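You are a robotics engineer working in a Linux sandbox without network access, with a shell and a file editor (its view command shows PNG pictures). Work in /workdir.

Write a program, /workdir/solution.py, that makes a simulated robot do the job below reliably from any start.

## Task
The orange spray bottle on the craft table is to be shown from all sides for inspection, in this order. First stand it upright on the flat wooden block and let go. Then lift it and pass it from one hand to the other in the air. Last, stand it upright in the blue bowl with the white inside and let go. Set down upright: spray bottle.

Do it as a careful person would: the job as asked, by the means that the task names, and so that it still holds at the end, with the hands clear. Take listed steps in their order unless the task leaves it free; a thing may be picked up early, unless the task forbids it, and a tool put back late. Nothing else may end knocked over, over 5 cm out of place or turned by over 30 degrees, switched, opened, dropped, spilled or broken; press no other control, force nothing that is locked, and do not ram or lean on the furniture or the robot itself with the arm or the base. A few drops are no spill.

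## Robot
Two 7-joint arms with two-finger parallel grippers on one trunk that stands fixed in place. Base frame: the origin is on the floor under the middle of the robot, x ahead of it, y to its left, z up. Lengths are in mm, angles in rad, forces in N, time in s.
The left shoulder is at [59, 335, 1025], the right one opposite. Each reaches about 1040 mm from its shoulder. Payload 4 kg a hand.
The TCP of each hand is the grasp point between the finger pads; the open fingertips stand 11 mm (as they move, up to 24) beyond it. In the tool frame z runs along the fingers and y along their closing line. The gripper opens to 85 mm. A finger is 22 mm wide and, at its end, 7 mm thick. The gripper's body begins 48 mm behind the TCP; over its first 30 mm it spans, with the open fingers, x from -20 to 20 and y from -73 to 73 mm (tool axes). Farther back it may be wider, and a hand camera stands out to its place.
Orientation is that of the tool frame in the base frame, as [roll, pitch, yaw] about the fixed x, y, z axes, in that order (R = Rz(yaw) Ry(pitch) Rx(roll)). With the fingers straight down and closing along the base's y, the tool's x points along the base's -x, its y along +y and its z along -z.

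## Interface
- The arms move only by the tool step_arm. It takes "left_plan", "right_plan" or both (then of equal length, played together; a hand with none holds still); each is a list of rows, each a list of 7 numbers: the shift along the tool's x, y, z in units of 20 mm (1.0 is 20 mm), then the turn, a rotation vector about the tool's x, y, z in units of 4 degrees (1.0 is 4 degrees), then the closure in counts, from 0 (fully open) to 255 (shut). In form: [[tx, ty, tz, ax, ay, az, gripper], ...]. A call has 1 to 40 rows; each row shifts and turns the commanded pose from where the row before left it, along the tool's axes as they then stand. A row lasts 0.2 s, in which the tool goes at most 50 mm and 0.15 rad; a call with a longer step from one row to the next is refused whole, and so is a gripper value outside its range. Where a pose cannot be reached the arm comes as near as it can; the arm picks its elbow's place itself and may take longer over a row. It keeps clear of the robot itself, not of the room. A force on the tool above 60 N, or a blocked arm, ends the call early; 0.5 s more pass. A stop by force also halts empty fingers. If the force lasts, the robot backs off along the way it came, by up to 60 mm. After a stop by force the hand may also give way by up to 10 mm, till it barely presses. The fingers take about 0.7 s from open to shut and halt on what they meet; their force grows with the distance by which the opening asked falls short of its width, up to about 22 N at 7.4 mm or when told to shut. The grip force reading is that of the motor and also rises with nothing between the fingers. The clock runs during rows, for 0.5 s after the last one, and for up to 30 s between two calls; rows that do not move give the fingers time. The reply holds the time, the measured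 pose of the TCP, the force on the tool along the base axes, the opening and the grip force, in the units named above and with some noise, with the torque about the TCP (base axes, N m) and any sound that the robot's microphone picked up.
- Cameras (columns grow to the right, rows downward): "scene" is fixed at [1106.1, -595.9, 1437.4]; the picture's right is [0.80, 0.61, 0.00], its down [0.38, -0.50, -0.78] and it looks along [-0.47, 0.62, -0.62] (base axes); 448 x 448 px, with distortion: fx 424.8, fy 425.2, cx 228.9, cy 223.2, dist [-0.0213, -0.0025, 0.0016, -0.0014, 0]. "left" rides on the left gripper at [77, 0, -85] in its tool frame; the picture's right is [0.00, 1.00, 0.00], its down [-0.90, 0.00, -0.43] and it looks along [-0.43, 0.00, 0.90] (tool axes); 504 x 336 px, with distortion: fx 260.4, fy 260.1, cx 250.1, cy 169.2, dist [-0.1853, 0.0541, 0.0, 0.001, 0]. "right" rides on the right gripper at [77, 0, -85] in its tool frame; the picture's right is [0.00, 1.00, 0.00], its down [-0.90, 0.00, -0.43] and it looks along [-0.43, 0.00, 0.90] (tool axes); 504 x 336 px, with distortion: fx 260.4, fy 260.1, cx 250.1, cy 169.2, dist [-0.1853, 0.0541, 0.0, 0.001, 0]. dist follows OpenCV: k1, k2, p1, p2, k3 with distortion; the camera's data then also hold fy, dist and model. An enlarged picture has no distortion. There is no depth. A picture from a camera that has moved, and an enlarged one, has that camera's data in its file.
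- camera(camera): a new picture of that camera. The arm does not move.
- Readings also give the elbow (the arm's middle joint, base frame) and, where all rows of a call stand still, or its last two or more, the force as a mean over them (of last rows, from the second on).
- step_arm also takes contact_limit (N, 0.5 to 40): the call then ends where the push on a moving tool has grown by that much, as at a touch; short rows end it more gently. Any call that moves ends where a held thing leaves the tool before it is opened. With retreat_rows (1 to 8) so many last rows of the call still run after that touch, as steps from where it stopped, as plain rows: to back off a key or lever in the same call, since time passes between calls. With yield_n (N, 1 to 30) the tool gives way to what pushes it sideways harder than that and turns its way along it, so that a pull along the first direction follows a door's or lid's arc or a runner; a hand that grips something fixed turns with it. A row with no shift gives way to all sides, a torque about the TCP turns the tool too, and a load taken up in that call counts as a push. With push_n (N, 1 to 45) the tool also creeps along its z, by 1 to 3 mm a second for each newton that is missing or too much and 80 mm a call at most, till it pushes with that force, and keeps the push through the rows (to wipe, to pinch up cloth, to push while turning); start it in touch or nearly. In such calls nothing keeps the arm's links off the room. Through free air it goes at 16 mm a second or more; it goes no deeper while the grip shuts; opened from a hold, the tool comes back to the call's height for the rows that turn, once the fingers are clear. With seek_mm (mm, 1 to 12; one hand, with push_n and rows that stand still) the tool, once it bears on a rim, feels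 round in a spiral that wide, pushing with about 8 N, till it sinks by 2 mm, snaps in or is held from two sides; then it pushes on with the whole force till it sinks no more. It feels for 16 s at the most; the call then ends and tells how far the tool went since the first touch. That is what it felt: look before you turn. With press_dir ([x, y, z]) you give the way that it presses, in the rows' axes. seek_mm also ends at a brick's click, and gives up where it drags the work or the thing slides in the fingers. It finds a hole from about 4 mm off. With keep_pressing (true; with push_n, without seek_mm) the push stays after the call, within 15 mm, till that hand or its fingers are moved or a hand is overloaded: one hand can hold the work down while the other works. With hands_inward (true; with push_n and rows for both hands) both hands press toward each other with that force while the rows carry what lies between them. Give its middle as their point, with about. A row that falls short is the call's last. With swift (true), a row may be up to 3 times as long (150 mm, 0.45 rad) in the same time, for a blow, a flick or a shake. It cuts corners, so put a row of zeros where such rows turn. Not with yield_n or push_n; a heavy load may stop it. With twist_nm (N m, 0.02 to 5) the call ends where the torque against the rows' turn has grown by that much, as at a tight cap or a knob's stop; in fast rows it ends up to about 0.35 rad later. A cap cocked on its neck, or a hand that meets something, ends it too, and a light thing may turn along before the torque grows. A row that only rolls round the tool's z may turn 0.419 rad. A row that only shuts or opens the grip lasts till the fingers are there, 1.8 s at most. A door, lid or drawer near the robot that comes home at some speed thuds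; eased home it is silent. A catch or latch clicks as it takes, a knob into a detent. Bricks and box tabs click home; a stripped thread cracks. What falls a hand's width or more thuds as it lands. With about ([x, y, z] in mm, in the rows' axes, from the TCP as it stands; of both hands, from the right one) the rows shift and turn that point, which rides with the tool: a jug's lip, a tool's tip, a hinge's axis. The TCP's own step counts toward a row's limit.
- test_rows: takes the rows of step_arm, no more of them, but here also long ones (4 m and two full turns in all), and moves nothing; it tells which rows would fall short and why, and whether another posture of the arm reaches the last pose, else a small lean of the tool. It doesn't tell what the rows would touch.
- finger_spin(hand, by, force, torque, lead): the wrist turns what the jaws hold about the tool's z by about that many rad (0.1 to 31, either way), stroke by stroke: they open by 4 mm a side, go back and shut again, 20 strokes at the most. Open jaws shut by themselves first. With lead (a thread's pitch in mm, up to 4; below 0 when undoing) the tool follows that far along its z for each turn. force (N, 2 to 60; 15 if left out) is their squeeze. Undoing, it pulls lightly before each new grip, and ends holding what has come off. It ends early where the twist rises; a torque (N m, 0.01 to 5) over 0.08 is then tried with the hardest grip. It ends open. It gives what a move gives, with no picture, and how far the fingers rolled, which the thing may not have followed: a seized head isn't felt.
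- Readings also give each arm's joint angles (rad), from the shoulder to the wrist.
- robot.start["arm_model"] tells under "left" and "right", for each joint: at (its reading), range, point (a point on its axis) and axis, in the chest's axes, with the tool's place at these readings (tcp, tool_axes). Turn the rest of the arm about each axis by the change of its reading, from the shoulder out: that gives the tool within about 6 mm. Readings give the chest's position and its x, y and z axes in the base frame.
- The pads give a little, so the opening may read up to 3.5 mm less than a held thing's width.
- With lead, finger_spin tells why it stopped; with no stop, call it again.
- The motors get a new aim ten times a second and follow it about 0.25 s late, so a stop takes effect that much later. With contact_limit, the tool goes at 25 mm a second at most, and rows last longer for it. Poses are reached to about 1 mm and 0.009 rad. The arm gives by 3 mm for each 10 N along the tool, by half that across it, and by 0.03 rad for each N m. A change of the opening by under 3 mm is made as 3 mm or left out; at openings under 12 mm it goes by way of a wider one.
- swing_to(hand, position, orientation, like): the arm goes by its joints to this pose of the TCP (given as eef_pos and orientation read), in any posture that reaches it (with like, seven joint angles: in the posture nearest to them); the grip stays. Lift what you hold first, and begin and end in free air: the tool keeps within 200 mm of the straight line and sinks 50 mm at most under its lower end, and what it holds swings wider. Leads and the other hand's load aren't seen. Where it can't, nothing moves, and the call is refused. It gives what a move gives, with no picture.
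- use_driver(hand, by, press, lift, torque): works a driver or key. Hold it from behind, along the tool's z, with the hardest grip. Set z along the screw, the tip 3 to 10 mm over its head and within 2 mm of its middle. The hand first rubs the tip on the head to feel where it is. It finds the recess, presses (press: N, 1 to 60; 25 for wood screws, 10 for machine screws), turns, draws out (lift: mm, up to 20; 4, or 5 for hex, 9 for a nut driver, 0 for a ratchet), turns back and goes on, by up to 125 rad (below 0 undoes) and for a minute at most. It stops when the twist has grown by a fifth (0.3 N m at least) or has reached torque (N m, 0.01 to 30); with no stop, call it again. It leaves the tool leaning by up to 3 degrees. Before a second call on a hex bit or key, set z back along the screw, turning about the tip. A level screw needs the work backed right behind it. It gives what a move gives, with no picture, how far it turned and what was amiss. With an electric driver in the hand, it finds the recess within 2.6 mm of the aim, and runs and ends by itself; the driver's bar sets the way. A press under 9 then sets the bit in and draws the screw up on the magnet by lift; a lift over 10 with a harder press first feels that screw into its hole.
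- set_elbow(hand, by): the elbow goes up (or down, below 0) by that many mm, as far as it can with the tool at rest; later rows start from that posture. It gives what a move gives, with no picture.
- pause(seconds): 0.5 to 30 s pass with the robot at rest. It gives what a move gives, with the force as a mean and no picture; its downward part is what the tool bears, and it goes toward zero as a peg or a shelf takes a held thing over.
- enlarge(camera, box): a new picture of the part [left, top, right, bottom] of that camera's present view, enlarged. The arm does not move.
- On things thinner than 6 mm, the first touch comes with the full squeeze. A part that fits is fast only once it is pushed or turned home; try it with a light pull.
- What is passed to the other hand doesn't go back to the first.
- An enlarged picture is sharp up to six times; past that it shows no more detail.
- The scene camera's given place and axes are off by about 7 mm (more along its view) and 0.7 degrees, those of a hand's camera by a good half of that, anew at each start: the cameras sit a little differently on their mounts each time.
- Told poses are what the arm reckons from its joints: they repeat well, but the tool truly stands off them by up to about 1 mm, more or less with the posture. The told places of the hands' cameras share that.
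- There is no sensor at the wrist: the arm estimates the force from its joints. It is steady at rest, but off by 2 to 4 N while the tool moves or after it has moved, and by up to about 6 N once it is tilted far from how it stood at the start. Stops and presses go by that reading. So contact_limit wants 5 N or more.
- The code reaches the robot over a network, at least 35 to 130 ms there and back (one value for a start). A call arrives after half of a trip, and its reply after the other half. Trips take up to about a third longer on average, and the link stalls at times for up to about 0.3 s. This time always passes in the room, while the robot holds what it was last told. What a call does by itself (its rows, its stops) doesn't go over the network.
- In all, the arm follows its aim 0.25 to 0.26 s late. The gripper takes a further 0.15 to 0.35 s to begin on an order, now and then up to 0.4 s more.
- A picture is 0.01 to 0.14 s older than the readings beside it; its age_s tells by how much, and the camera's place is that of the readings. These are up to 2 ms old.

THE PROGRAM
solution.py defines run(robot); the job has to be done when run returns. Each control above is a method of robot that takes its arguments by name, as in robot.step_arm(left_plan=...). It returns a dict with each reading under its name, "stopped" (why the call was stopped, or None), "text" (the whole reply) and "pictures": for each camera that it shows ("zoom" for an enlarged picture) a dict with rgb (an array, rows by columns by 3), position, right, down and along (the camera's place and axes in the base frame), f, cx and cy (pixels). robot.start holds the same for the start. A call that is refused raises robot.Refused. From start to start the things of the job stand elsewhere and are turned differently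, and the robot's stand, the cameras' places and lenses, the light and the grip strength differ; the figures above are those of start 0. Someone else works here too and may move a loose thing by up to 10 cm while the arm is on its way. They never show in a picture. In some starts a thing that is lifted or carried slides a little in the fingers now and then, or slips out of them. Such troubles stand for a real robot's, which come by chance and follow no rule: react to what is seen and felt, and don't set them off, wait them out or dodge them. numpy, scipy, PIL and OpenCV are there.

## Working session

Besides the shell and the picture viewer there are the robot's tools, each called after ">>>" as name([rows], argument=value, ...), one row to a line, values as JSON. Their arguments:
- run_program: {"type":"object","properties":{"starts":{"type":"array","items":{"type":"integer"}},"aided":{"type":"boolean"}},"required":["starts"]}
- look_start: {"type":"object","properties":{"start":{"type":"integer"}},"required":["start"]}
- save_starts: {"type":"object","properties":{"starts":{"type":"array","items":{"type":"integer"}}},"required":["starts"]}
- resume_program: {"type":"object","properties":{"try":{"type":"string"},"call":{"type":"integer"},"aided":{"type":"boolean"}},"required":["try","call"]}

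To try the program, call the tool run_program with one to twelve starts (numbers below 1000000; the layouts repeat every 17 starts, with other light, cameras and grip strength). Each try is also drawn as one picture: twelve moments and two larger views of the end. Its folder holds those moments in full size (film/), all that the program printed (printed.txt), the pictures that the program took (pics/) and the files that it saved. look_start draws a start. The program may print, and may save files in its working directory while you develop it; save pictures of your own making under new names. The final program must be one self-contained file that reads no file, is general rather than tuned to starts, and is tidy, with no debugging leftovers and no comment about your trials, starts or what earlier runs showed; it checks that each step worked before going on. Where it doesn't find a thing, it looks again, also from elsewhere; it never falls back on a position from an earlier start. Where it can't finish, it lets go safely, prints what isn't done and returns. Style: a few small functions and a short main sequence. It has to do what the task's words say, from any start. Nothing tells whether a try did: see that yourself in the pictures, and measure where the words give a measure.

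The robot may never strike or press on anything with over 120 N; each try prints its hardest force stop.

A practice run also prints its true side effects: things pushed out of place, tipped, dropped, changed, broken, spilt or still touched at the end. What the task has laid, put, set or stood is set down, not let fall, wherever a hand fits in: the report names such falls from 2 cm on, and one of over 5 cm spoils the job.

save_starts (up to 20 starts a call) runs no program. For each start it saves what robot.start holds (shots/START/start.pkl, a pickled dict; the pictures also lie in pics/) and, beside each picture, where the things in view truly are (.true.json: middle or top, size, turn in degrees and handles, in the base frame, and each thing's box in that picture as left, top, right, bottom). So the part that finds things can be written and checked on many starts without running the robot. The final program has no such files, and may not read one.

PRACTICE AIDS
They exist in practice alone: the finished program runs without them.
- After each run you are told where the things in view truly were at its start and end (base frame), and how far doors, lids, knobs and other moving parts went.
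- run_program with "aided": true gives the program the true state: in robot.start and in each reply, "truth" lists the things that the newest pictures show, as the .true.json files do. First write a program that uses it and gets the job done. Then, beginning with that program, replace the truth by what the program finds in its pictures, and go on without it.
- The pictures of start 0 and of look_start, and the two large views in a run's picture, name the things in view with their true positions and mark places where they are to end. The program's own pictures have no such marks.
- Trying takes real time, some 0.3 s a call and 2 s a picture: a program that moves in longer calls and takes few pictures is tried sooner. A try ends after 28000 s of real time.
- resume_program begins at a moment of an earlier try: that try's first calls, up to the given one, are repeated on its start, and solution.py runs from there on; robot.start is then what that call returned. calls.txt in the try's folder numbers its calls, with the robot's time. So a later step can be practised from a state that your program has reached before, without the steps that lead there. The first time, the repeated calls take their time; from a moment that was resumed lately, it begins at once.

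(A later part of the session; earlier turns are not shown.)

>>> run_program(starts=[245,246,247,248,249,250,251,252,253,254,255,256])

```text
start 245: the program ran to its end; ended at 217 s after 133 calls; force stops 0; side effects: none; picture: runs/033_start245/film.png
truly, at the start (base frame, mm): small spray bottle middle [794.0, 108.0, 872.0], turned 13.0 degrees; wooden base middle [736.0, -8.0, 767.0], turned -161.0 degrees; cereal bowl middle [697.0, 312.0, 794.0], turned 16.0 degrees; small spray bottle trigger middle [764.0, 101.0, 940.0], turned to -0.0 degrees (shut 0.0, open 20.0)
truly, at the end (base frame, mm): small spray bottle middle [708.0, 310.0, 883.0], turned 142.0 degrees; wooden base middle [736.0, -8.0, 767.0], turned -161.0 degrees; cereal bowl middle [697.0, 312.0, 794.0], turned 16.0 degrees; small spray bottle trigger middle [735.0, 295.0, 950.0], turned to -0.0 degrees (shut 0.0, open 20.0)
truly, parts that move: small spray bottle trigger turns from 0 (shut) to 20 (open) degrees: -0 at the start, -0 to -0 on the way, -0 at the end; stapler top turns from -9 (shut) to -140 (open) degrees: -8.8 at the start, -8.8 to -8.8 on the way, -8.8 at the end; staple magazine turns from -7 (shut) to 2 (open) degrees: -6.6 at the start, -6.6 to -6.6 on the way, -6.6 at the end

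start 246: the program ran to its end; ended at 181 s after 100 calls; force stops 0; side effects: none; picture: runs/033_start246/film.png
truly, at the start (base frame, mm): small spray bottle middle [882.0, 35.0, 872.0], turned 180.0 degrees; wooden base middle [744.0, -233.0, 767.0], turned -9.0 degrees; cereal bowl middle [841.0, 268.0, 794.0], turned -99.0 degrees
truly, at the end (base frame, mm): small spray bottle middle [830.0, 267.0, 883.0], turned -15.0 degrees; wooden base middle [744.0, -233.0, 767.0], turned -9.0 degrees; cereal bowl middle [841.0, 268.0, 794.0], turned -99.0 degrees; small spray bottle trigger middle [798.0, 273.0, 950.0], turned to -0.0 degrees (shut 0.0, open 20.0)
truly, parts that move: small spray bottle trigger turns from 0 (shut) to 20 (open) degrees: -0 at the start, -0 to -0 on the way, -0 at the end; stapler top turns from -9 (shut) to -140 (open) degrees: -8.8 at the start, -8.8 to -8.8 on the way, -8.8 at the end; staple magazine turns from -7 (shut) to 2 (open) degrees: -6.6 at the start, -6.6 to -6.6 on the way, -6.6 at the end

start 247: the program ran to its end; ended at 186 s after 100 calls; force stops 0; side effects: none; picture: runs/033_start247/film.png
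truly, at the start (base frame, mm): small spray bottle middle [724.0, 13.0, 872.0], turned 90.0 degrees; wooden base middle [886.0, -175.0, 767.0], turned 72.0 degrees; cereal bowl middle [869.0, 473.0, 794.0], turned 70.0 degrees
truly, at the end (base frame, mm): small spray bottle middle [878.0, 474.0, 883.0], turned 173.0 degrees; wooden base middle [886.0, -175.0, 767.0], turned 72.0 degrees; cereal bowl middle [869.0, 473.0, 794.0], turned 70.0 degrees; small spray bottle trigger middle [910.0, 472.0, 950.0], turned to -0.0 degrees (shut 0.0, open 20.0)
truly, parts that move: small spray bottle trigger turns from 0 (shut) to 20 (open) degrees: -0 at the start, -0 to -0 on the way, -0 at the end; stapler top turns from -9 (shut) to -140 (open) degrees: -8.8 at the start, -8.8 to -8.8 on the way, -8.8 at the end; staple magazine turns from -7 (shut) to 2 (open) degrees: -6.6 at the start, -6.6 to -6.6 on the way, -6.6 at the end

start 248: the program ran to its end; ended at 183 s after 98 calls; force stops 0; side effects: none; picture: runs/033_start248/film.png
truly, at the start (base frame, mm): small spray bottle middle [845.0, 92.0, 872.0], turned 136.0 degrees; wooden base middle [765.0, -297.0, 767.0], turned -111.0 degrees; cereal bowl middle [706.0, 411.0, 794.0], turned 86.0 degrees
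truly, at the end (base frame, mm): small spray bottle middle [708.0, 405.0, 883.0], turned 151.0 degrees; wooden base middle [765.0, -297.0, 767.0], turned -111.0 degrees; cereal bowl middle [705.0, 412.0, 794.0], turned 86.0 degrees; small spray bottle trigger middle [731.0, 388.0, 952.0], turned to -0.0 degrees (shut 0.0, open 20.0)
truly, parts that move: small spray bottle trigger turns from 0 (shut) to 20 (open) degrees: -0 at the start, -0 to -0 on the way, -0 at the end; stapler top turns from -9 (shut) to -140 (open) degrees: -8.8 at the start, -8.8 to -8.8 on the way, -8.8 at the end; staple magazine turns from -7 (shut) to 2 (open) degrees: -6.6 at the start, -6.6 to -6.6 on the way, -6.6 at the end

start 249: the program ran to its end; ended at 182 s after 100 calls; force stops 0; side effects: none; picture: runs/033_start249/film.png
truly, at the start (base frame, mm): small spray bottle middle [920.0, 3.0, 872.0], turned -92.0 degrees; wooden base middle [887.0, -142.0, 767.0], turned -43.0 degrees; cereal bowl middle [749.0, 84.0, 794.0], turned -79.0 degrees
truly, at the end (base frame, mm): small spray bottle middle [741.0, 87.0, 883.0], turned -33.0 degrees; wooden base middle [887.0, -142.0, 767.0], turned -43.0 degrees; cereal bowl middle [749.0, 84.0, 794.0], turned -79.0 degrees; small spray bottle trigger middle [714.0, 102.0, 951.0], turned to -0.0 degrees (shut 0.0, open 20.0)
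truly, parts that move: small spray bottle trigger turns from 0 (shut) to 20 (open) degrees: -0 at the start, -0 to -0 on the way, -0 at the end; stapler top turns from -9 (shut) to -140 (open) degrees: -8.8 at the start, -8.8 to -8.8 on the way, -8.8 at the end; staple magazine turns from -7 (shut) to 2 (open) degrees: -6.6 at the start, -6.6 to -6.6 on the way, -6.6 at the end; pupil of eye two turns from 0 (shut) to 360 (open) degrees: 0 at the start, 0 to 0 on the way, 0 at the end

start 250: the program ran to its end; ended at 173 s after 99 calls; force stops 0; side effects: none; picture: runs/033_start250/film.png
truly, at the start (base frame, mm): small spray bottle middle [856.0, 78.0, 872.0], turned -39.0 degrees; wooden base middle [721.0, -173.0, 767.0], turned -102.0 degrees; cereal bowl middle [774.0, 380.0, 794.0], turned 121.0 degrees
truly, at the end (base frame, mm): small spray bottle middle [765.0, 381.0, 883.0], turned 3.0 degrees; wooden base middle [721.0, -173.0, 767.0], turned -102.0 degrees; cereal bowl middle [774.0, 380.0, 794.0], turned 121.0 degrees; small spray bottle trigger middle [734.0, 380.0, 951.0], turned to -0.0 degrees (shut 0.0, open 20.0)
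truly, parts that move: small spray bottle trigger turns from 0 (shut) to 20 (open) degrees: -0 at the start, -0 to -0 on the way, -0 at the end; stapler top turns from -9 (shut) to -140 (open) degrees: -8.8 at the start, -8.8 to -8.8 on the way, -8.8 at the end; staple magazine turns from -7 (shut) to 2 (open) degrees: -6.6 at the start, -6.6 to -6.6 on the way, -6.6 at the end

start 251: the program ran to its end; ended at 184 s after 115 calls; force stops 0; side effects: none; picture: runs/033_start251/film.png
truly, at the start (base frame, mm): small spray bottle middle [758.0, -181.0, 872.0], turned -111.0 degrees; wooden base middle [722.0, -318.0, 767.0], turned -88.0 degrees; cereal bowl middle [869.0, 248.0, 794.0], turned -7.0 degrees; small spray bottle trigger middle [769.0, -153.0, 940.0], turned to -0.0 degrees (shut 0.0, open 20.0)
truly, at the end (base frame, mm): small spray bottle middle [862.0, 253.0, 883.0], turned -18.0 degrees; wooden base middle [722.0, -318.0, 767.0], turned -88.0 degrees; cereal bowl middle [869.0, 248.0, 794.0], turned -7.0 degrees; small spray bottle trigger middle [833.0, 264.0, 951.0], turned to -0.0 degrees (shut 0.0, open 20.0)
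truly, parts that move: small spray bottle trigger turns from 0 (shut) to 20 (open) degrees: -0 at the start, -0 to -0 on the way, -0 at the end; stapler top turns from -9 (shut) to -140 (open) degrees: -8.8 at the start, -8.8 to -8.8 on the way, -8.8 at the end; staple magazine turns from -7 (shut) to 2 (open) degrees: -6.6 at the start, -6.6 to -6.6 on the way, -6.6 at the end

start 252: the program ran to its end; ended at 269 s after 106 calls; force stops 0; side effects: spray is still touched; picture: runs/033_start252/film.png
truly, at the start (base frame, mm): small spray bottle middle [888.0, -94.0, 872.0], turned -31.0 degrees; wooden base middle [723.0, -267.0, 767.0], turned 97.0 degrees; cereal bowl middle [755.0, 72.0, 794.0], turned 38.0 degrees
truly, at the end (base frame, mm): small spray bottle middle [720.0, -469.0, 1021.0], turned -30.0 degrees; wooden base middle [723.0, -267.0, 767.0], turned 97.0 degrees; cereal bowl middle [755.0, 72.0, 794.0], turned 38.0 degrees; small spray bottle trigger middle [682.0, -440.0, 1077.0], turned to -0.0 degrees (shut 0.0, open 20.0); paper offcut middle [976.0, -503.0, 761.0], its own corners [[953.0, -483.0, 762.0], [987.0, -532.0, 761.0], [1007.0, -518.0, 761.0], [973.0, -469.0, 762.0]], 100% lying open
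truly, parts that move: small spray bottle trigger turns from 0 (shut) to 20 (open) degrees: -0 at the start, -0 to -0 on the way, -0 at the end; stapler top turns from -9 (shut) to -140 (open) degrees: -8.8 at the start, -8.8 to -8.8 on the way, -8.8 at the end; staple magazine turns from -7 (shut) to 2 (open) degrees: -6.6 at the start, -6.6 to -6.6 on the way, -6.6 at the end
the bottle is not to be seen
the bottle is not to be seen
the bottle is not to be seen
the bottle is not to be seen
the bottle is not to be seen
Not done: standing the bottle on the block, passing it to the other hand, standing it in the bowl

start 253: the program ran to its end; ended at 179 s after 101 calls; force stops 0; side effects: none; picture: runs/033_start253/film.png
truly, at the start (base frame, mm): small spray bottle middle [778.0, 55.0, 872.0], turned -16.0 degrees; wooden base middle [826.0, -262.0, 767.0], turned 88.0 degrees; cereal bowl middle [853.0, 228.0, 794.0], turned -54.0 degrees; small spray bottle trigger middle [748.0, 63.0, 940.0], turned to -0.0 degrees (shut 0.0, open 20.0)
truly, at the end (base frame, mm): small spray bottle middle [863.0, 226.0, 883.0], turned 163.0 degrees; wooden base middle [826.0, -262.0, 767.0], turned 88.0 degrees; cereal bowl middle [853.0, 228.0, 794.0], turned -54.0 degrees
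truly, parts that move: small spray bottle trigger turns from 0 (shut) to 20 (open) degrees: -0 at the start, -0 to -0 on the way, -0 at the end; stapler top turns from -9 (shut) to -140 (open) degrees: -8.8 at the start, -8.8 to -8.8 on the way, -8.8 at the end; staple magazine turns from -7 (shut) to 2 (open) degrees: -6.6 at the start, -6.6 to -6.6 on the way, -6.6 at the end

start 254: the program ran to its end; ended at 203 s after 116 calls; force stops 0; side effects: none; picture: runs/033_start254/film.png
truly, at the start (base frame, mm): small spray bottle middle [855.0, -1.0, 872.0], turned 132.0 degrees; wooden base middle [885.0, -215.0, 767.0], turned -156.0 degrees; cereal bowl middle [822.0, 295.0, 794.0], turned 116.0 degrees
truly, at the end (base frame, mm): small spray bottle middle [813.0, 294.0, 883.0], turned -15.0 degrees; wooden base middle [885.0, -215.0, 767.0], turned -156.0 degrees; cereal bowl middle [822.0, 295.0, 794.0], turned 116.0 degrees; small spray bottle trigger middle [783.0, 300.0, 951.0], turned to -0.0 degrees (shut 0.0, open 20.0)
truly, parts that move: small spray bottle trigger turns from 0 (shut) to 20 (open) degrees: -0 at the start, -0 to -0 on the way, -0 at the end; stapler top turns from -9 (shut) to -140 (open) degrees: -8.8 at the start, -8.8 to -8.8 on the way, -8.8 at the end; staple magazine turns from -7 (shut) to 2 (open) degrees: -6.6 at the start, -6.6 to -6.6 on the way, -6.6 at the end

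start 255: the program ran to its end; ended at 222 s after 131 calls; force stops 0; side effects: none; picture: runs/033_start255/film.png
truly, at the start (base frame, mm): small spray bottle middle [844.0, -73.0, 872.0], turned 149.0 degrees; wooden base middle [818.0, -239.0, 767.0], turned -123.0 degrees; cereal bowl middle [851.0, 284.0, 794.0], turned 163.0 degrees
truly, at the end (base frame, mm): small spray bottle middle [843.0, 287.0, 883.0], turned -16.0 degrees; wooden base middle [818.0, -239.0, 767.0], turned -123.0 degrees; cereal bowl middle [851.0, 284.0, 794.0], turned 163.0 degrees; small spray bottle trigger middle [814.0, 296.0, 951.0], turned to -0.0 degrees (shut 0.0, open 20.0)
truly, parts that move: small spray bottle trigger turns from 0 (shut) to 20 (open) degrees: -0 at the start, -0 to -0 on the way, -0 at the end; stapler top turns from -9 (shut) to -140 (open) degrees: -8.8 at the start, -8.8 to -8.8 on the way, -8.8 at the end; staple magazine turns from -7 (shut) to 2 (open) degrees: -6.6 at the start, -6.6 to -6.6 on the way, -6.6 at the end

start 256: the program ran to its end; ended at 242 s after 148 calls; force stops 0; side effects: none; picture: runs/033_start256/film.png
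truly, at the start (base frame, mm): small spray bottle middle [769.0, 133.0, 872.0], turned 69.0 degrees; wooden base middle [907.0, -108.0, 767.0], turned 131.0 degrees; cereal bowl middle [803.0, 299.0, 794.0], turned 91.0 degrees; small spray bottle trigger middle [758.0, 104.0, 940.0], turned to -0.0 degrees (shut 0.0, open 20.0)
truly, at the end (base frame, mm): small spray bottle middle [810.0, 294.0, 883.0], turned 168.0 degrees; wooden base middle [907.0, -108.0, 767.0], turned 131.0 degrees; cereal bowl middle [803.0, 299.0, 794.0], turned 91.0 degrees; small spray bottle trigger middle [839.0, 286.0, 951.0], turned to -0.0 degrees (shut 0.0, open 20.0)
truly, parts that move: small spray bottle trigger turns from 0 (shut) to 20 (open) degrees: -0 at the start, -0 to -0 on the way, -0 at the end; stapler top turns from -9 (shut) to -140 (open) degrees: -8.8 at the start, -8.8 to -8.8 on the way, -8.8 at the end; staple magazine turns from -7 (shut) to 2 (open) degrees: -6.6 at the start, -6.6 to -6.6 on the way, -6.6 at the end
```

```bash
cd /workdir; ls; ls runs | tail -15; ls runs/033_start252; cat runs/033_start252/printed.txt; cat runs/033_start252/calls.txt | cut -c1-200 | head -80
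```

```text
dev
pics
runs
shots
solution.py
start0
032_start233
032_start235
032_start236
033_start245
033_start246
033_start247
033_start248
033_start249
033_start250
033_start251
033_start252
033_start253
033_start254
033_start255
033_start256
calls.txt
film
film.png
pics
printed.txt
solution.py
the bottle is not to be seen
the bottle is not to be seen
the bottle is not to be seen
the bottle is not to be seen
the bottle is not to be seen
Not done: standing the bottle on the block, passing it to the other hand, standing it in the bowl
1 10.8 s swing_to
2 10.9 s camera
3 23.6 s swing_to
4 23.7 s camera
5 23.8 s camera
6 23.9 s camera
7 25.5 s enlarge
8 25.6 s enlarge
9 30.4 s step_arm
10 31.9 s step_arm
11 32.0 s enlarge
12 32.1 s enlarge
13 35.0 s step_arm
14 35.1 s camera
15 35.2 s enlarge
16 36.6 s step_arm
17 38.7 s step_arm
18 40.2 s step_arm
19 41.6 s step_arm
20 44.2 s set_elbow
21 45.8 s step_arm
22 53.8 s step_arm
23 59.5 s step_arm
24 61.6 s step_arm
25 61.7 s enlarge
26 62.8 s step_arm
27 62.8 s enlarge
28 63.7 s step_arm
29 66.1 s step_arm
30 67.5 s step_arm
31 68.8 s step_arm
32 70.2 s step_arm
33 72.9 s step_arm
34 74.7 s step_arm
35 80.3 s step_arm
36 81.0 s step_arm
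37 82.2 s step_arm
38 87.2 s step_arm
39 88.0 s step_arm
40 88.0 s camera
41 88.1 s camera
42 94.7 s step_arm
43 99.5 s step_arm
44 99.6 s camera
45 99.6 s camera
46 107.4 s step_arm
47 113.0 s step_arm
48 113.1 s camera
49 113.1 s camera
50 117.9 s step_arm
51 125.2 s swing_to
52 127.7 s step_arm
53 130.1 s swing_to
54 130.1 s camera
55 130.2 s camera
56 136.8 s step_arm
57 141.6 s step_arm
58 141.6 s camera
59 141.7 s camera
60 149.4 s step_arm
61 154.8 s step_arm
62 154.9 s camera
63 155.0 s camera
64 159.8 s step_arm
65 162.2 s swing_to
66 164.8 s step_arm
67 167.1 s swing_to
68 167.2 s camera
69 167.3 s camera
70 174.0 s step_arm
71 178.7 s step_arm
72 178.8 s camera
73 178.9 s camera
74 187.1 s step_arm
75 192.5 s step_arm
76 192.6 s camera
77 192.7 s camera
78 197.3 s step_arm
79 199.7 s swing_to
80 202.2 s step_arm
```

```bash
cd /workdir/dev; cat p3_hand.py p4_job.py
```

```text
# ---------------------------------------------------------------- hands

TRAVEL_HEIGHT = 1090.0    # a hand this high passes over the standing bottle
STAND_OFF = 100.0         # how far before a grasp the hand comes down and looks
WIDE, TIGHT = 85, 17      # openings; TIGHT still grips if the bottle slides down to its neck
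UPPER_ARM, FOREARM, WRIST = 420.0, 314.0, 309.0   # WRIST: from the wrist joint to the TCP
LONGEST_LEVER = 732.0     # the farthest out that the shoulder lifts the arm with the bottle
POSTURE = [-0.89, 0.48, 0, 1.83, 1.77, -1.35, -0.86]   # elbow up, at the first lookout
LOOKOUTS = (560, 500, -35, 18), (640, 200, 0, 30), (700, 480, -60, 20)   # left x, y, yaw, dip

# tool: the tool's pose in the bottle's frame. opening: before and after. width: while it holds.
Grasp = namedtuple("Grasp", "tool opening width")


def by_neck(yaw):
    """Under the collar. From the side the fingers open only so far as to miss the trigger."""
    opening = 43 if 30 < abs(yaw) < 180 else WIDE
    return Grasp(backed(pointing((0, 0, NECK), yaw), 8), opening, NECK_WIDTH)


def by_body(yaw):
    return Grasp(backed(pointing((0, 0, 52), yaw, 12), 6), WIDE, BODY_WIDTH)


class Setback(Exception):
    """A step did not go as it should."""


class Hand:
    """One arm with its gripper and camera."""

    def __init__(self, robot, name, readings):
        self.robot, self.name, self.readings = robot, name, readings
        self.side = 1 if name == "left" else -1
        self.shoulder = np.array([59, 335 * self.side, 1025])
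        self.asked_opening, self.grasp, self.mount = WIDE, None, np.zeros(3)
        self.first_pose, self.first_view = self.pose, View(robot.start["pictures"][name], self.mount)

    @property
    def pose(self):
        turn = Rotation.from_euler("xyz", self.readings[self.name + "_orientation"])
        return rigid(self.readings[self.name + "_eef_pos"], turn.as_rotvec(degrees=True))

    @property
    def bottle(self):
        """The pose of the bottle between the fingers."""
        return self.pose @ inv(self.grasp.tool)

    @bottle.setter
    def bottle(self, seen):
        self.grasp = self.grasp._replace(tool=inv(seen) @ self.pose)

    @property
    def opening(self):
        return self.readings[self.name + "_opening"]

    @property
    def holds(self):
        return self.asked_opening == TIGHT and self.opening > TIGHT + 4

    def check_hold(self):
        """The opening tells if the bottle is gone, or where on its taper the fingers now are."""
        if self.asked_opening == TIGHT and not -2.5 < self.opening - self.grasp.width < 6:
            height = np.interp(self.opening, (NECK_WIDTH, BODY_WIDTH), (NECK, SHOULDER))
            self.grasp = Grasp(at_height(self.grasp.tool, height), self.grasp.opening, self.opening)
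            raise Setback(f"the {self.name} hand has no proper hold of the bottle")

    def order(self, control, **arguments):
        try:
            reply = getattr(self.robot, control)(**arguments)
        except self.robot.Refused as refusal:
            raise Setback(f"the {self.name} arm refused {control}: {refusal}") from None
        self.readings.update(reply)
        return reply

    def step(self, rows, **options):
        plan = [[*map(float, row), int(255 - 3 * self.asked_opening)] for row in rows]
        return self.order("step_arm", **{self.name + "_plan": plan}, **options)["stopped"]

    def move(self, goal, step=20, pivot=0, **options):
        """Go straight to goal by step mm a row, turning about a point pivot mm behind the TCP."""
        start, end = backed(self.pose, pivot), backed(goal, pivot)
        shift, turn = (end - start)[:3, 3], turn_between(start, end)
        if max(norm(shift), norm(turn)) < step / 15:
            return
        way = [backed(rigid(shift * part) @ start @ rigid(turn=turn * part), -pivot)
               for part in np.linspace(0, 1, 2 + int(max(norm(shift) / step, norm(turn) / 4)))]
        rows = [[*(inv(a) @ b)[:3, 3] / 20, *turn_between(a, b) / 4] for a, b in zip(way, way[1:])]
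        for first in range(0, len(rows), 40):
            self.check_hold()
            stopped = self.step(rows[first:first + 40], **options)
            if stopped:
                break
        self.check_hold()
        if not options and (stopped or norm((self.pose - goal)[:3, 3]) > 10):
            raise Setback(f"the {self.name} arm fell short ({stopped})")

    def travel(self, goal):
        """Take the empty hand up, over everything and down to goal."""
        if apart(self.pose, goal) > 3:
            self.move(at_height(self.pose, TRAVEL_HEIGHT), 30)
            self.move(at_height(goal, TRAVEL_HEIGHT), 25, WRIST)
        self.move(goal, 30)

    def lookout(self, number=0):
        x, y, yaw, dip = LOOKOUTS[number]
        return pointing((x, y * self.side, TRAVEL_HEIGHT), yaw * self.side, dip)

    def park(self, number=0):
        self.travel(self.lookout(number))
        if number == 0 and norm(np.subtract(self.readings[self.name + "_joint angles"], POSTURE)) > 0.4:
            self.raise_elbow()

    def raise_elbow(self):
        """Swing to the first lookout with the elbow up, if there is a way."""
        goal = self.lookout()
        with suppress(Setback):
            self.order("swing_to", hand=self.name, position=goal[:3, 3].tolist(), like=POSTURE,
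                       orientation=Rotation.from_matrix(goal[:3, :3]).as_euler("xyz").tolist())

    def open_to(self, opening):
        self.asked_opening = opening
        self.step(np.zeros((2, 6)))

    def close(self, grasp):
        self.grasp = grasp
        self.open_to(grasp.width + 12)
        self.open_to(TIGHT)
        self.check_hold()

    def lower(self, stance):
        """Lower the held bottle until it bears on what is under it at stance."""
        tool = stance @ self.grasp.tool
        for _ in range(4):
            before = self.pose[2, 3]
            self.move(raised(tool, -6), 2, contact_limit=6)
            if self.pose[2, 3] < tool[2, 3] + 5 or self.pose[2, 3] > before - 3:
                break

    def loosen(self):
        """Open a little and sink, so that the bottle's collar does not ride on a finger."""
        self.open_to(self.grasp.width + 7)
        self.move(raised(self.pose, -6), 3)

    def release(self, sink=0):
        """Open, sink if the bottle's top could catch on the hand, and back away."""
        if self.holds:
            self.loosen()
        self.open_to(self.grasp.opening)
        if sink > 0 and self.grasp.opening == WIDE:
            self.move(raised(self.pose, -sink), 5, contact_limit=8)
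        self.grasp = None
        self.move(backed(self.pose, STAND_OFF), 10)

    def view(self, spot=None):
        """A new picture, enlarged round spot if that is far away."""
        if spot is not None:
            spot = placed(self.first_pose @ inv(self.pose), spot)
            centre, half = self.first_view.project(spot), 150 * self.first_view.scale(spot)
            size = self.first_view.maps["dark"].shape[::-1]
            corners = np.clip([centre - half, centre + half], 0, size).astype(int)
            if half < 150 and np.ptp(corners, axis=0).min() > half:
                reply = self.order("enlarge", camera=self.name, box=corners.ravel().tolist())
                return View(reply["pictures"]["zoom"], self.mount)
        return View(self.order("camera", camera=self.name)["pictures"][self.name], self.mount)

    def calibrate(self):
        """Learn how the camera sits on its mount from where it sees the open fingertips."""
        self.raise_elbow()
        for number in range(len(LOOKOUTS)):
            self.park(number)
            view = self.view()
            seen, share = fit([view], FINGERTIPS, self.pose, slack=(20, 20, 20, 0, 0, 0),
                              reaches=(12, 9, 6, 4, 3, 2, 1.5, 1))
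            if share > FINGERTIPS.enough:
                self.mount = self.mount + view.axes @ (self.pose - seen)[:3, 3]
                return

    def too_heavy(self, tool, elbow_out=False):
        """Whether the bottle is too much for the shoulder here; an elbow turned out can relieve it."""
        wrist, load = (placed(tool, [(0, 0, -WRIST), (0, 0, -0.6 * WRIST)]) - self.shoulder)[:, :2]
        if not elbow_out:
            return norm(load) > LONGEST_LEVER
        swing = np.arccos((UPPER_ARM ** 2 - FOREARM ** 2 + wrist @ wrist) / (2 * UPPER_ARM * norm(wrist)))
        swing += self.side * np.radians(heading(wrist) - heading(load))
        return norm(load) * np.cos(swing) > LONGEST_LEVER

    def strain(self, tool):
        """How awkward a pose is (infinite if out of reach); best is a wrist bent a little inward."""
        wrist = placed(tool, (0, 0, -WRIST)) - self.shoulder
        bend = (heading(tool[:3, 2]) - heading(wrist) + 180) % 360 - 180
        if not 300 < norm(wrist[:2]) <= norm(wrist) < 722 or abs(bend) > 100:
            return np.inf
        return ((bend + 20 * self.side) / 70) ** 2 + max(0, norm(wrist) - 680) / 40

    def effort(self, tool):
        """How awkward it is to take or to leave the bottle at this pose."""
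        strain = self.strain(tool)
        if np.isinf(strain + self.strain(backed(tool, STAND_OFF))) or self.too_heavy(tool, True):
            return np.inf
        return strain + self.too_heavy(tool)


# ---------------------------------------------------------------- the job

SEATS = {"block": TABLE + BLOCK_HEIGHT, "bowl": TABLE + BOWL_SEAT}
PASSING_HEIGHT = 105.0    # of the bottle's foot over the table
STEPS = "standing the bottle on the block", "passing it to the other hand", "standing it in the bowl"


def easiest(options, what):
    """The choice from (cost, choice) pairs that costs least."""
    cost, choice = min(options, key=lambda option: option[0])
    if np.isinf(cost):
        raise Setback(f"{what} is out of reach")
    return choice


class Job:
    """The two hands, where the things were last seen, and how many of the steps are done."""

    def __init__(self, robot):
        readings = dict(robot.start)
        self.giver, self.taker = Hand(robot, "right", readings), Hand(robot, "left", readings)
        self.hands = [self.giver, self.taker]
        self.at, self.done = {}, 0

    def other(self, hand):
        return self.taker if hand is self.giver else self.giver

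    # ---- looking

    def find(self, hands, *shapes):
        """Search the table with these empty hands, from one lookout after another."""
        missing = list(shapes)
        for number in range(len(LOOKOUTS)):
            for hand in hands:
                hand.park(number)
            views = [hand.view() for hand in hands]
            missing = [shape for shape in missing if not self.spot(views, shape)]
            if not missing:
                return
        raise Setback(f"the {missing[0].name} is not to be seen")

    def spot(self, views, shape):
        found = search(views, shape, self.at.get(shape.name))
        if found is None:
            return False
        self.at[shape.name] = found
        if shape is BOTTLE:
            for view in views:
                view.hide_behind(found)
        return True

    def seat_under(self, bottle):
        """What the bottle is over: the block, the bowl or the table."""
        if np.all(np.abs(inv(self.at["block"]) @ bottle)[:2, 3] < (55, 40)):
            return "block"
        return "bowl" if apart(bottle, self.at["bowl"]) < BOWL_RADIUS else "table"

    def measure_bottle(self):
        """Look closely at the bottle where it is thought to be."""
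        views = [hand.view(placed(self.at["bottle"], MIDDLE)) for hand in self.hands]
        bottle = best_fit(views, BOTTLE, turned(BOTTLE, self.at["bottle"]), ANYHOW)
        if bottle is None:
            raise Setback("the bottle is not where it was")
        if tilt(bottle) < 7:
            bottle = at_height(bottle, SEATS.get(self.seat_under(bottle), TABLE))
            bottle, _ = fit(views, BOTTLE, bottle, STANDING)
        self.at["bottle"] = bottle
        return bottle

    def survey(self):
        self.find(self.hands, BOTTLE, BLOCK, BOWL)
        self.measure_bottle()

    def stands_on(self, seat):
        bottle = self.at["bottle"]
        return apart(bottle, self.at[seat.name]) < 25 and tilt(bottle) < 8

    # ---- choosing

    def effort(self, hand, tool):
        """The hand's effort at this pose; infinite if it is so low that the bowl is in its way."""
        low = tool[2, 3] < TABLE + BOWL_HEIGHT + 65
        if low and passes(tool, backed(tool, 260), self.at["bowl"]) < BOWL_RADIUS + 85:
            return np.inf
        return hand.effort(tool)

    def body_grasps(self, bottle):
        for grasp in by_body(0), by_body(180):
            yield self.effort(self.giver, bottle @ grasp.tool), grasp

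    def stances(self, seat):
        """Ways to stand the bottle on a seat, each with the effort of taking it from there."""
        for yaw in range(0, 360, 10):
            stance = at_height(self.at[seat.name], SEATS[seat.name]) @ upright(0, yaw)
            if seat is BOWL:
                yield 0, stance
            else:
                worst = max(min(cost for cost, _ in self.body_grasps(stance @ upright(0, off)))
                            for off in (-5, 5))
                yield worst + abs(np.sin(np.radians(yaw))), stance

    def room(self, stance):
        """How much bare table there is round a bottle that stands here."""
        return min(apart(stance, self.at["block"]) - 110, apart(stance, self.at["bowl"]) - 135)

    def meeting_place(self, yaw):
        """A stance that both arms reach with ease, over bare table if there is any."""
        stances = [upright((740, y, TABLE), yaw) for y in range(-100, 111, 10)]
        return max(stances, key=lambda stance: min(self.room(stance), 15) - abs(stance[1, 3] + 40) / 20)

    def free_places(self, hand):
        """Stances on the bare table for the held bottle, the nearer the better."""
        bottle = hand.bottle
        for x, y, turn in product(range(730, 921, 20), range(-340, 521, 20), (0, -40, 40)):
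            stance = upright((x, y, TABLE), heading(bottle[:3, 0]) + turn)
            if self.room(stance) > 10:
                yield self.effort(hand, stance @ hand.grasp.tool) + apart(stance, bottle) / 50, stance

    def viewpoints(self, hand, seat):
        """Poses from which hand sees the seat from the side, clear of the other arm."""
        busy = self.other(hand).pose
        for yaw, distance in product(range(-90, 91, 10), (260, 340, 420, 500)):
            tool = backed(pointing(placed(self.at[seat.name], (0, 0, 205)), yaw, 8), distance)
            gap = min(passes(busy, backed(busy, 400), backed(tool, back)) for back in (0, 150, WRIST))
            aside = hand.side * (tool - busy)[:3, 3] @ np.cross((0, 0, 1), busy[:3, 2])
            cost = hand.strain(tool) / 2 + distance / 150 + 2 * (tool[:3, 2] @ busy[:3, 2]) ** 2
            yield cost if gap > 210 and aside > 0 else np.inf, tool

    # ---- handling

    def take(self, hand, grasp):
        """Come down before the bottle, looking at it again on the way, and close the fingers on it."""
        tool = self.at["bottle"] @ grasp.tool
        hand.travel(at_height(backed(tool, STAND_OFF), TRAVEL_HEIGHT))
        hand.open_to(grasp.opening)
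        for stand_off, leeway in (STAND_OFF, 40), (75, 20):
            planned, tool = tool, self.measure_bottle() @ grasp.tool
            if max(apart(tool, planned), norm(turn_between(tool, planned))) > leeway:
                raise Setback("the bottle is not where it was")
            hand.move(backed(tool, stand_off))
        hand.move(tool, 10)
        hand.close(grasp)

    def take_for(self, seat, hands):
        """Take the bottle by the neck, in a way that suits the seat it is to go to."""
        stances, options = list(self.stances(seat)), []
        widest = 30 if seat is BOWL else 90
        for hand, yaw in product(hands, [*range(-widest, widest + 1, 10), 180]):
            grasp = by_neck(yaw)
            cost = 20 * hands.index(hand) + (grasp.opening < WIDE)
            cost += hand.effort(self.at["bottle"] @ grasp.tool)
            cost += min(after + hand.effort(stance @ grasp.tool) for after, stance in stances)
            options.append((cost, (hand, grasp)))
        hand, grasp = easiest(options, "the bottle")
        self.take(hand, grasp)
        return hand

    def carry(self, hand, stance):
        """Carry the bottle to just above stance, no higher than the way there needs."""
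        bottle, tool = hand.bottle, stance @ hand.grasp.tool
        gap = min(passes(backed(hand.pose, back), backed(tool, back), self.at["bowl"])
                  for back in (0, 120, 240))
        height = TABLE + (BOWL_HEIGHT + 40 if gap < BOWL_RADIUS + 70 else BLOCK_HEIGHT + 20)
        if hand.too_heavy(hand.pose) or hand.too_heavy(tool):
            drop = hand.readings[hand.name + "_elbow"][2] - 1000
            hand.order("set_elbow", hand=hand.name, by=-float(np.clip(drop, 20, 160)))
        hand.move(at_height(bottle, height) @ hand.grasp.tool, 10)
        hand.move(at_height(stance, height) @ hand.grasp.tool)

    def bring_over(self, hand, seat):
        """Hold the bottle over a seat, with the other hand watching from the side."""
        helper = self.other(hand)
        for _ in range(3):
            stance = easiest([(after + hand.effort(stance @ hand.grasp.tool), stance)
                              for after, stance in self.stances(seat)], "the " + seat.name)
            helper.park()
            self.carry(hand, stance)
            helper.travel(easiest([*self.viewpoints(helper, seat), (99, helper.lookout())], "a view"))
            if self.line_up(hand, seat, stance):
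                return stance
            self.find([helper], seat)
        raise Setback(f"the {seat.name} is not where it was")

    def line_up(self, hand, seat, stance):
        """Measure the held bottle and the seat in one picture; tells if the seat is still there."""
        view = self.other(hand).view(placed(stance, MIDDLE))
        hand.bottle = best_fit([view], BOTTLE, slid(hand.bottle), HELD_BY_NECK,
                               trusted=True, axes=hand.pose[:3, :3])
        view.hide_behind(hand.bottle)
        seen = best_fit([view], seat, [self.at[seat.name]], ON_TABLE)
        if seen is None or apart(seen, stance) > 20:
            return False
        self.at[seat.name], stance[:2, 3] = seen, seen[:2, 3]
        return True

    def try_stand(self, hand, stance):
        """Ease the grip little by little; tells to which side the bottle rolls, or 0 if it stands."""
        hand.loosen()
        for opening in 40, 46, 53, 62:
            hand.open_to(opening)
        views = [each.view(placed(stance, MIDDLE)) for each in self.hands]
        guesses = [rocked(stance, (lean, 0, 0), 25) for lean in (0, -6, 6)]
        bottle = best_fit(views, BOTTLE, guesses, ROCKING, trusted=True)
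        hand.bottle = hand.bottle @ upright(0, turn_between(stance, bottle)[2])
        aside = placed(inv(stance) @ bottle, MIDDLE)[1]
        return np.sign(aside) if abs(aside) > 6.5 else 0

    def lift_again(self, hand, stance):
        """Close the eased fingers on the neck, which rights the bottle, and lift it a little."""
        hand.move(at_height(hand.pose, stance[2, 3] + NECK), 3)
        hand.bottle = at_height(hand.bottle, stance[2, 3])
        hand.close(hand.grasp)
        hand.move(raised(hand.pose, 18), 8)

    def set_down(self, hand, seat):
        """Stand the held bottle on a seat. Off the bowl's middle it rolls aside and is set anew."""
        stance, shift = self.bring_over(hand, seat), 0
        for pitch, turn in product((0, 4), (0, 3, -6, 9, -12)):
            if not hand.holds:
                self.lift_again(hand, stance)
            hand.move(raised(stance @ upright(0, turn), 18) @ hand.grasp.tool, 10)
            if not self.line_up(hand, seat, stance):
                raise Setback(f"the {seat.name} is not where it was")
            self.at["bottle"] = goal = rocked(stance @ upright((0, shift, 0), turn), (0, pitch, 0), 70)
            hand.move(raised(goal, 12) @ hand.grasp.tool, 5)
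            hand.lower(goal)
            rolled = self.try_stand(hand, goal) if seat is BOWL else 0
            if not rolled:
                break
            shift = np.clip(shift + 2 * rolled, -5, 5)
        hand.release(15 if seat is BOWL else 0)

    def pass_over(self):
        """Lift the bottle by its body; the other hand takes its neck from the opposite side."""
        grasp = easiest(self.body_grasps(self.at["bottle"]), "the bottle's body")
        self.take(self.giver, grasp)
        yaw = round(heading(grasp.tool[:3, 2]))
        self.at["bottle"] = place = self.meeting_place(88 - yaw)
        self.carry(self.giver, place)
        if self.has_slid(self.giver):
            self.giver.lower(place)
            self.giver.release()
            self.take(self.giver, grasp)
        self.giver.move(raised(place, PASSING_HEIGHT) @ grasp.tool, 10)
        self.take_over(by_neck(180 - abs(yaw)))
        self.giver.open_to(WIDE)
        self.taker.check_hold()

    def has_slid(self, hand):
        """Whether the other hand sees the bottle so low in this one that it needs a new grip."""
        view = self.other(hand).view(placed(hand.bottle, MIDDLE))
        seen = best_fit([view], BOTTLE, slid(hand.bottle), HELD_BY_BODY, trusted=True)
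        return seen[2, 3] < hand.bottle[2, 3] - 16

    def take_over(self, grasp):
        """See from two sides how the bottle sits in the giving hand, and close on its neck."""
        bottle, views = self.giver.bottle, []
        for swung, stand_off in (40, 200), (0, STAND_OFF):
            self.taker.move(backed(bottle @ upright(0, swung) @ grasp.tool, stand_off), 25, WRIST)
            views.append(self.taker.view())
        bottle = best_fit(views, BOTTLE, slid(bottle), HELD_BY_BODY)
        self.giver.check_hold()
        if bottle is None:
            raise Setback("the bottle slipped in the giving hand")
        self.giver.bottle = bottle
        self.taker.open_to(grasp.opening)
        self.taker.move(backed(bottle @ grasp.tool, 75))
        self.taker.move(bottle @ grasp.tool, 10)
        self.taker.close(grasp)

    def put_by(self, hand):
        """Stand the held bottle on the bare table, right here if there is room."""
        with suppress(Setback):
            hand.check_hold()
        if self.room(hand.bottle) < 0:
            with suppress(Setback):
                self.carry(hand, easiest(self.free_places(hand), "a free place"))
        self.at["bottle"] = at_height(hand.bottle, TABLE)
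        hand.lower(self.at["bottle"])

    def let_go(self):
        """Free both hands; a bottle that only one of them holds is first stood on the table."""
        for hand in self.taker, self.giver:
            if hand.holds and not self.other(hand).holds:
                self.put_by(hand)
            if hand.grasp:
                hand.release(0 if self.other(hand).grasp else hand.pose[2, 3] - TABLE - 110)

    def advance(self):
        """Look with empty hands how things stand, and do what comes next."""
        self.let_go()
        self.survey()
        if self.done == 2 and self.stands_on(BOWL):
            self.done = 3
        elif self.done == 2:
            self.set_down(self.take_for(BOWL, [self.taker]), BOWL)
        elif self.stands_on(BLOCK):
            self.done = 1
            self.pass_over()
            self.done = 2
            self.giver.release()
            self.set_down(self.taker, BOWL)
        else:
            self.set_down(self.take_for(BLOCK, self.hands), BLOCK)


def attempt(step, times=1):
    """Try a step until it goes through without a setback; tells if it did."""
    for _ in range(times):
        try:
            step()
            return True
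        except Setback as setback:
            print(setback)
    return False


def run(robot):
    job = Job(robot)
    for hand in job.hands:
        attempt(hand.calibrate)
    for _ in range(16):
        if job.done == len(STEPS) or not attempt(job.advance, times=5):
            break
    if job.done < len(STEPS):
        attempt(job.let_go, times=2)
        print("Not done:", ", ".join(STEPS[job.done:]))
```

View /workdir/runs/033_start252/film.png

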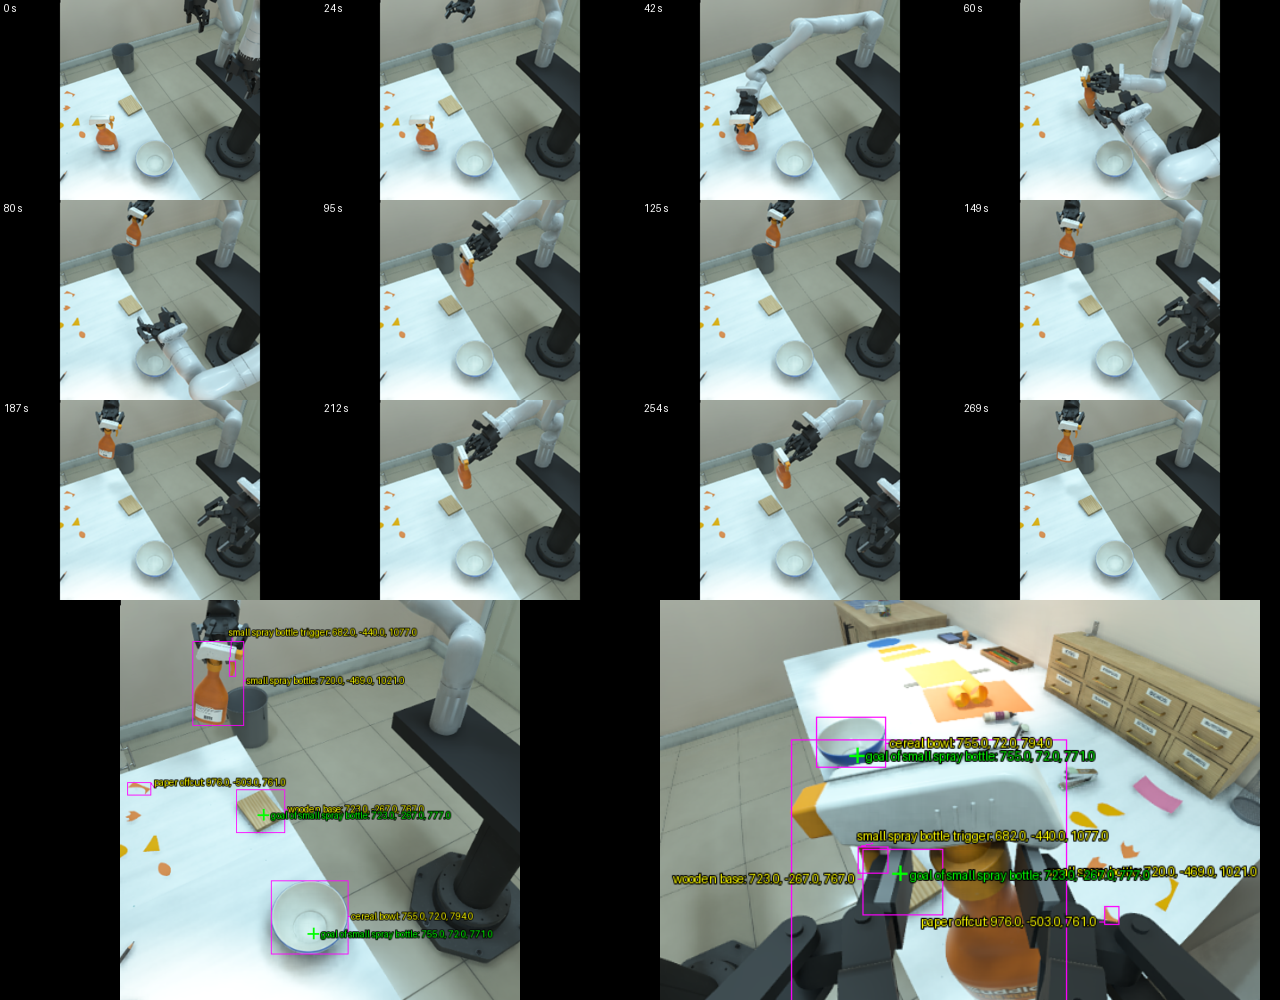

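```bash
cd /workdir/runs/033_start252; ls pics | head -40; ls film
```

```text
000_left.json
000_left.png
000_right.json
000_right.png
000_scene.json
000_scene.png
003_right.json
003_right.png
006_left.json
006_left.png
007_right.json
007_right.png
008_left.json
008_left.png
009_zoom.json
009_zoom.png
010_zoom.json
010_zoom.png
014_zoom.json
014_zoom.png
015_zoom.json
015_zoom.png
017_right.json
017_right.png
018_zoom.json
018_zoom.png
032_zoom.json
032_zoom.png
034_zoom.json
034_zoom.png
051_right.json
051_right.png
052_left.json
052_left.png
056_right.json
056_right.png
057_left.json
057_left.png
061_right.json
061_right.png
00_0s.png
01_24s.png
02_42s.png
03_60s.png
04_80s.png
05_95s.png
06_125s.png
07_149s.png
08_187s.png
09_212s.png
10_254s.png
11_269s.png
```

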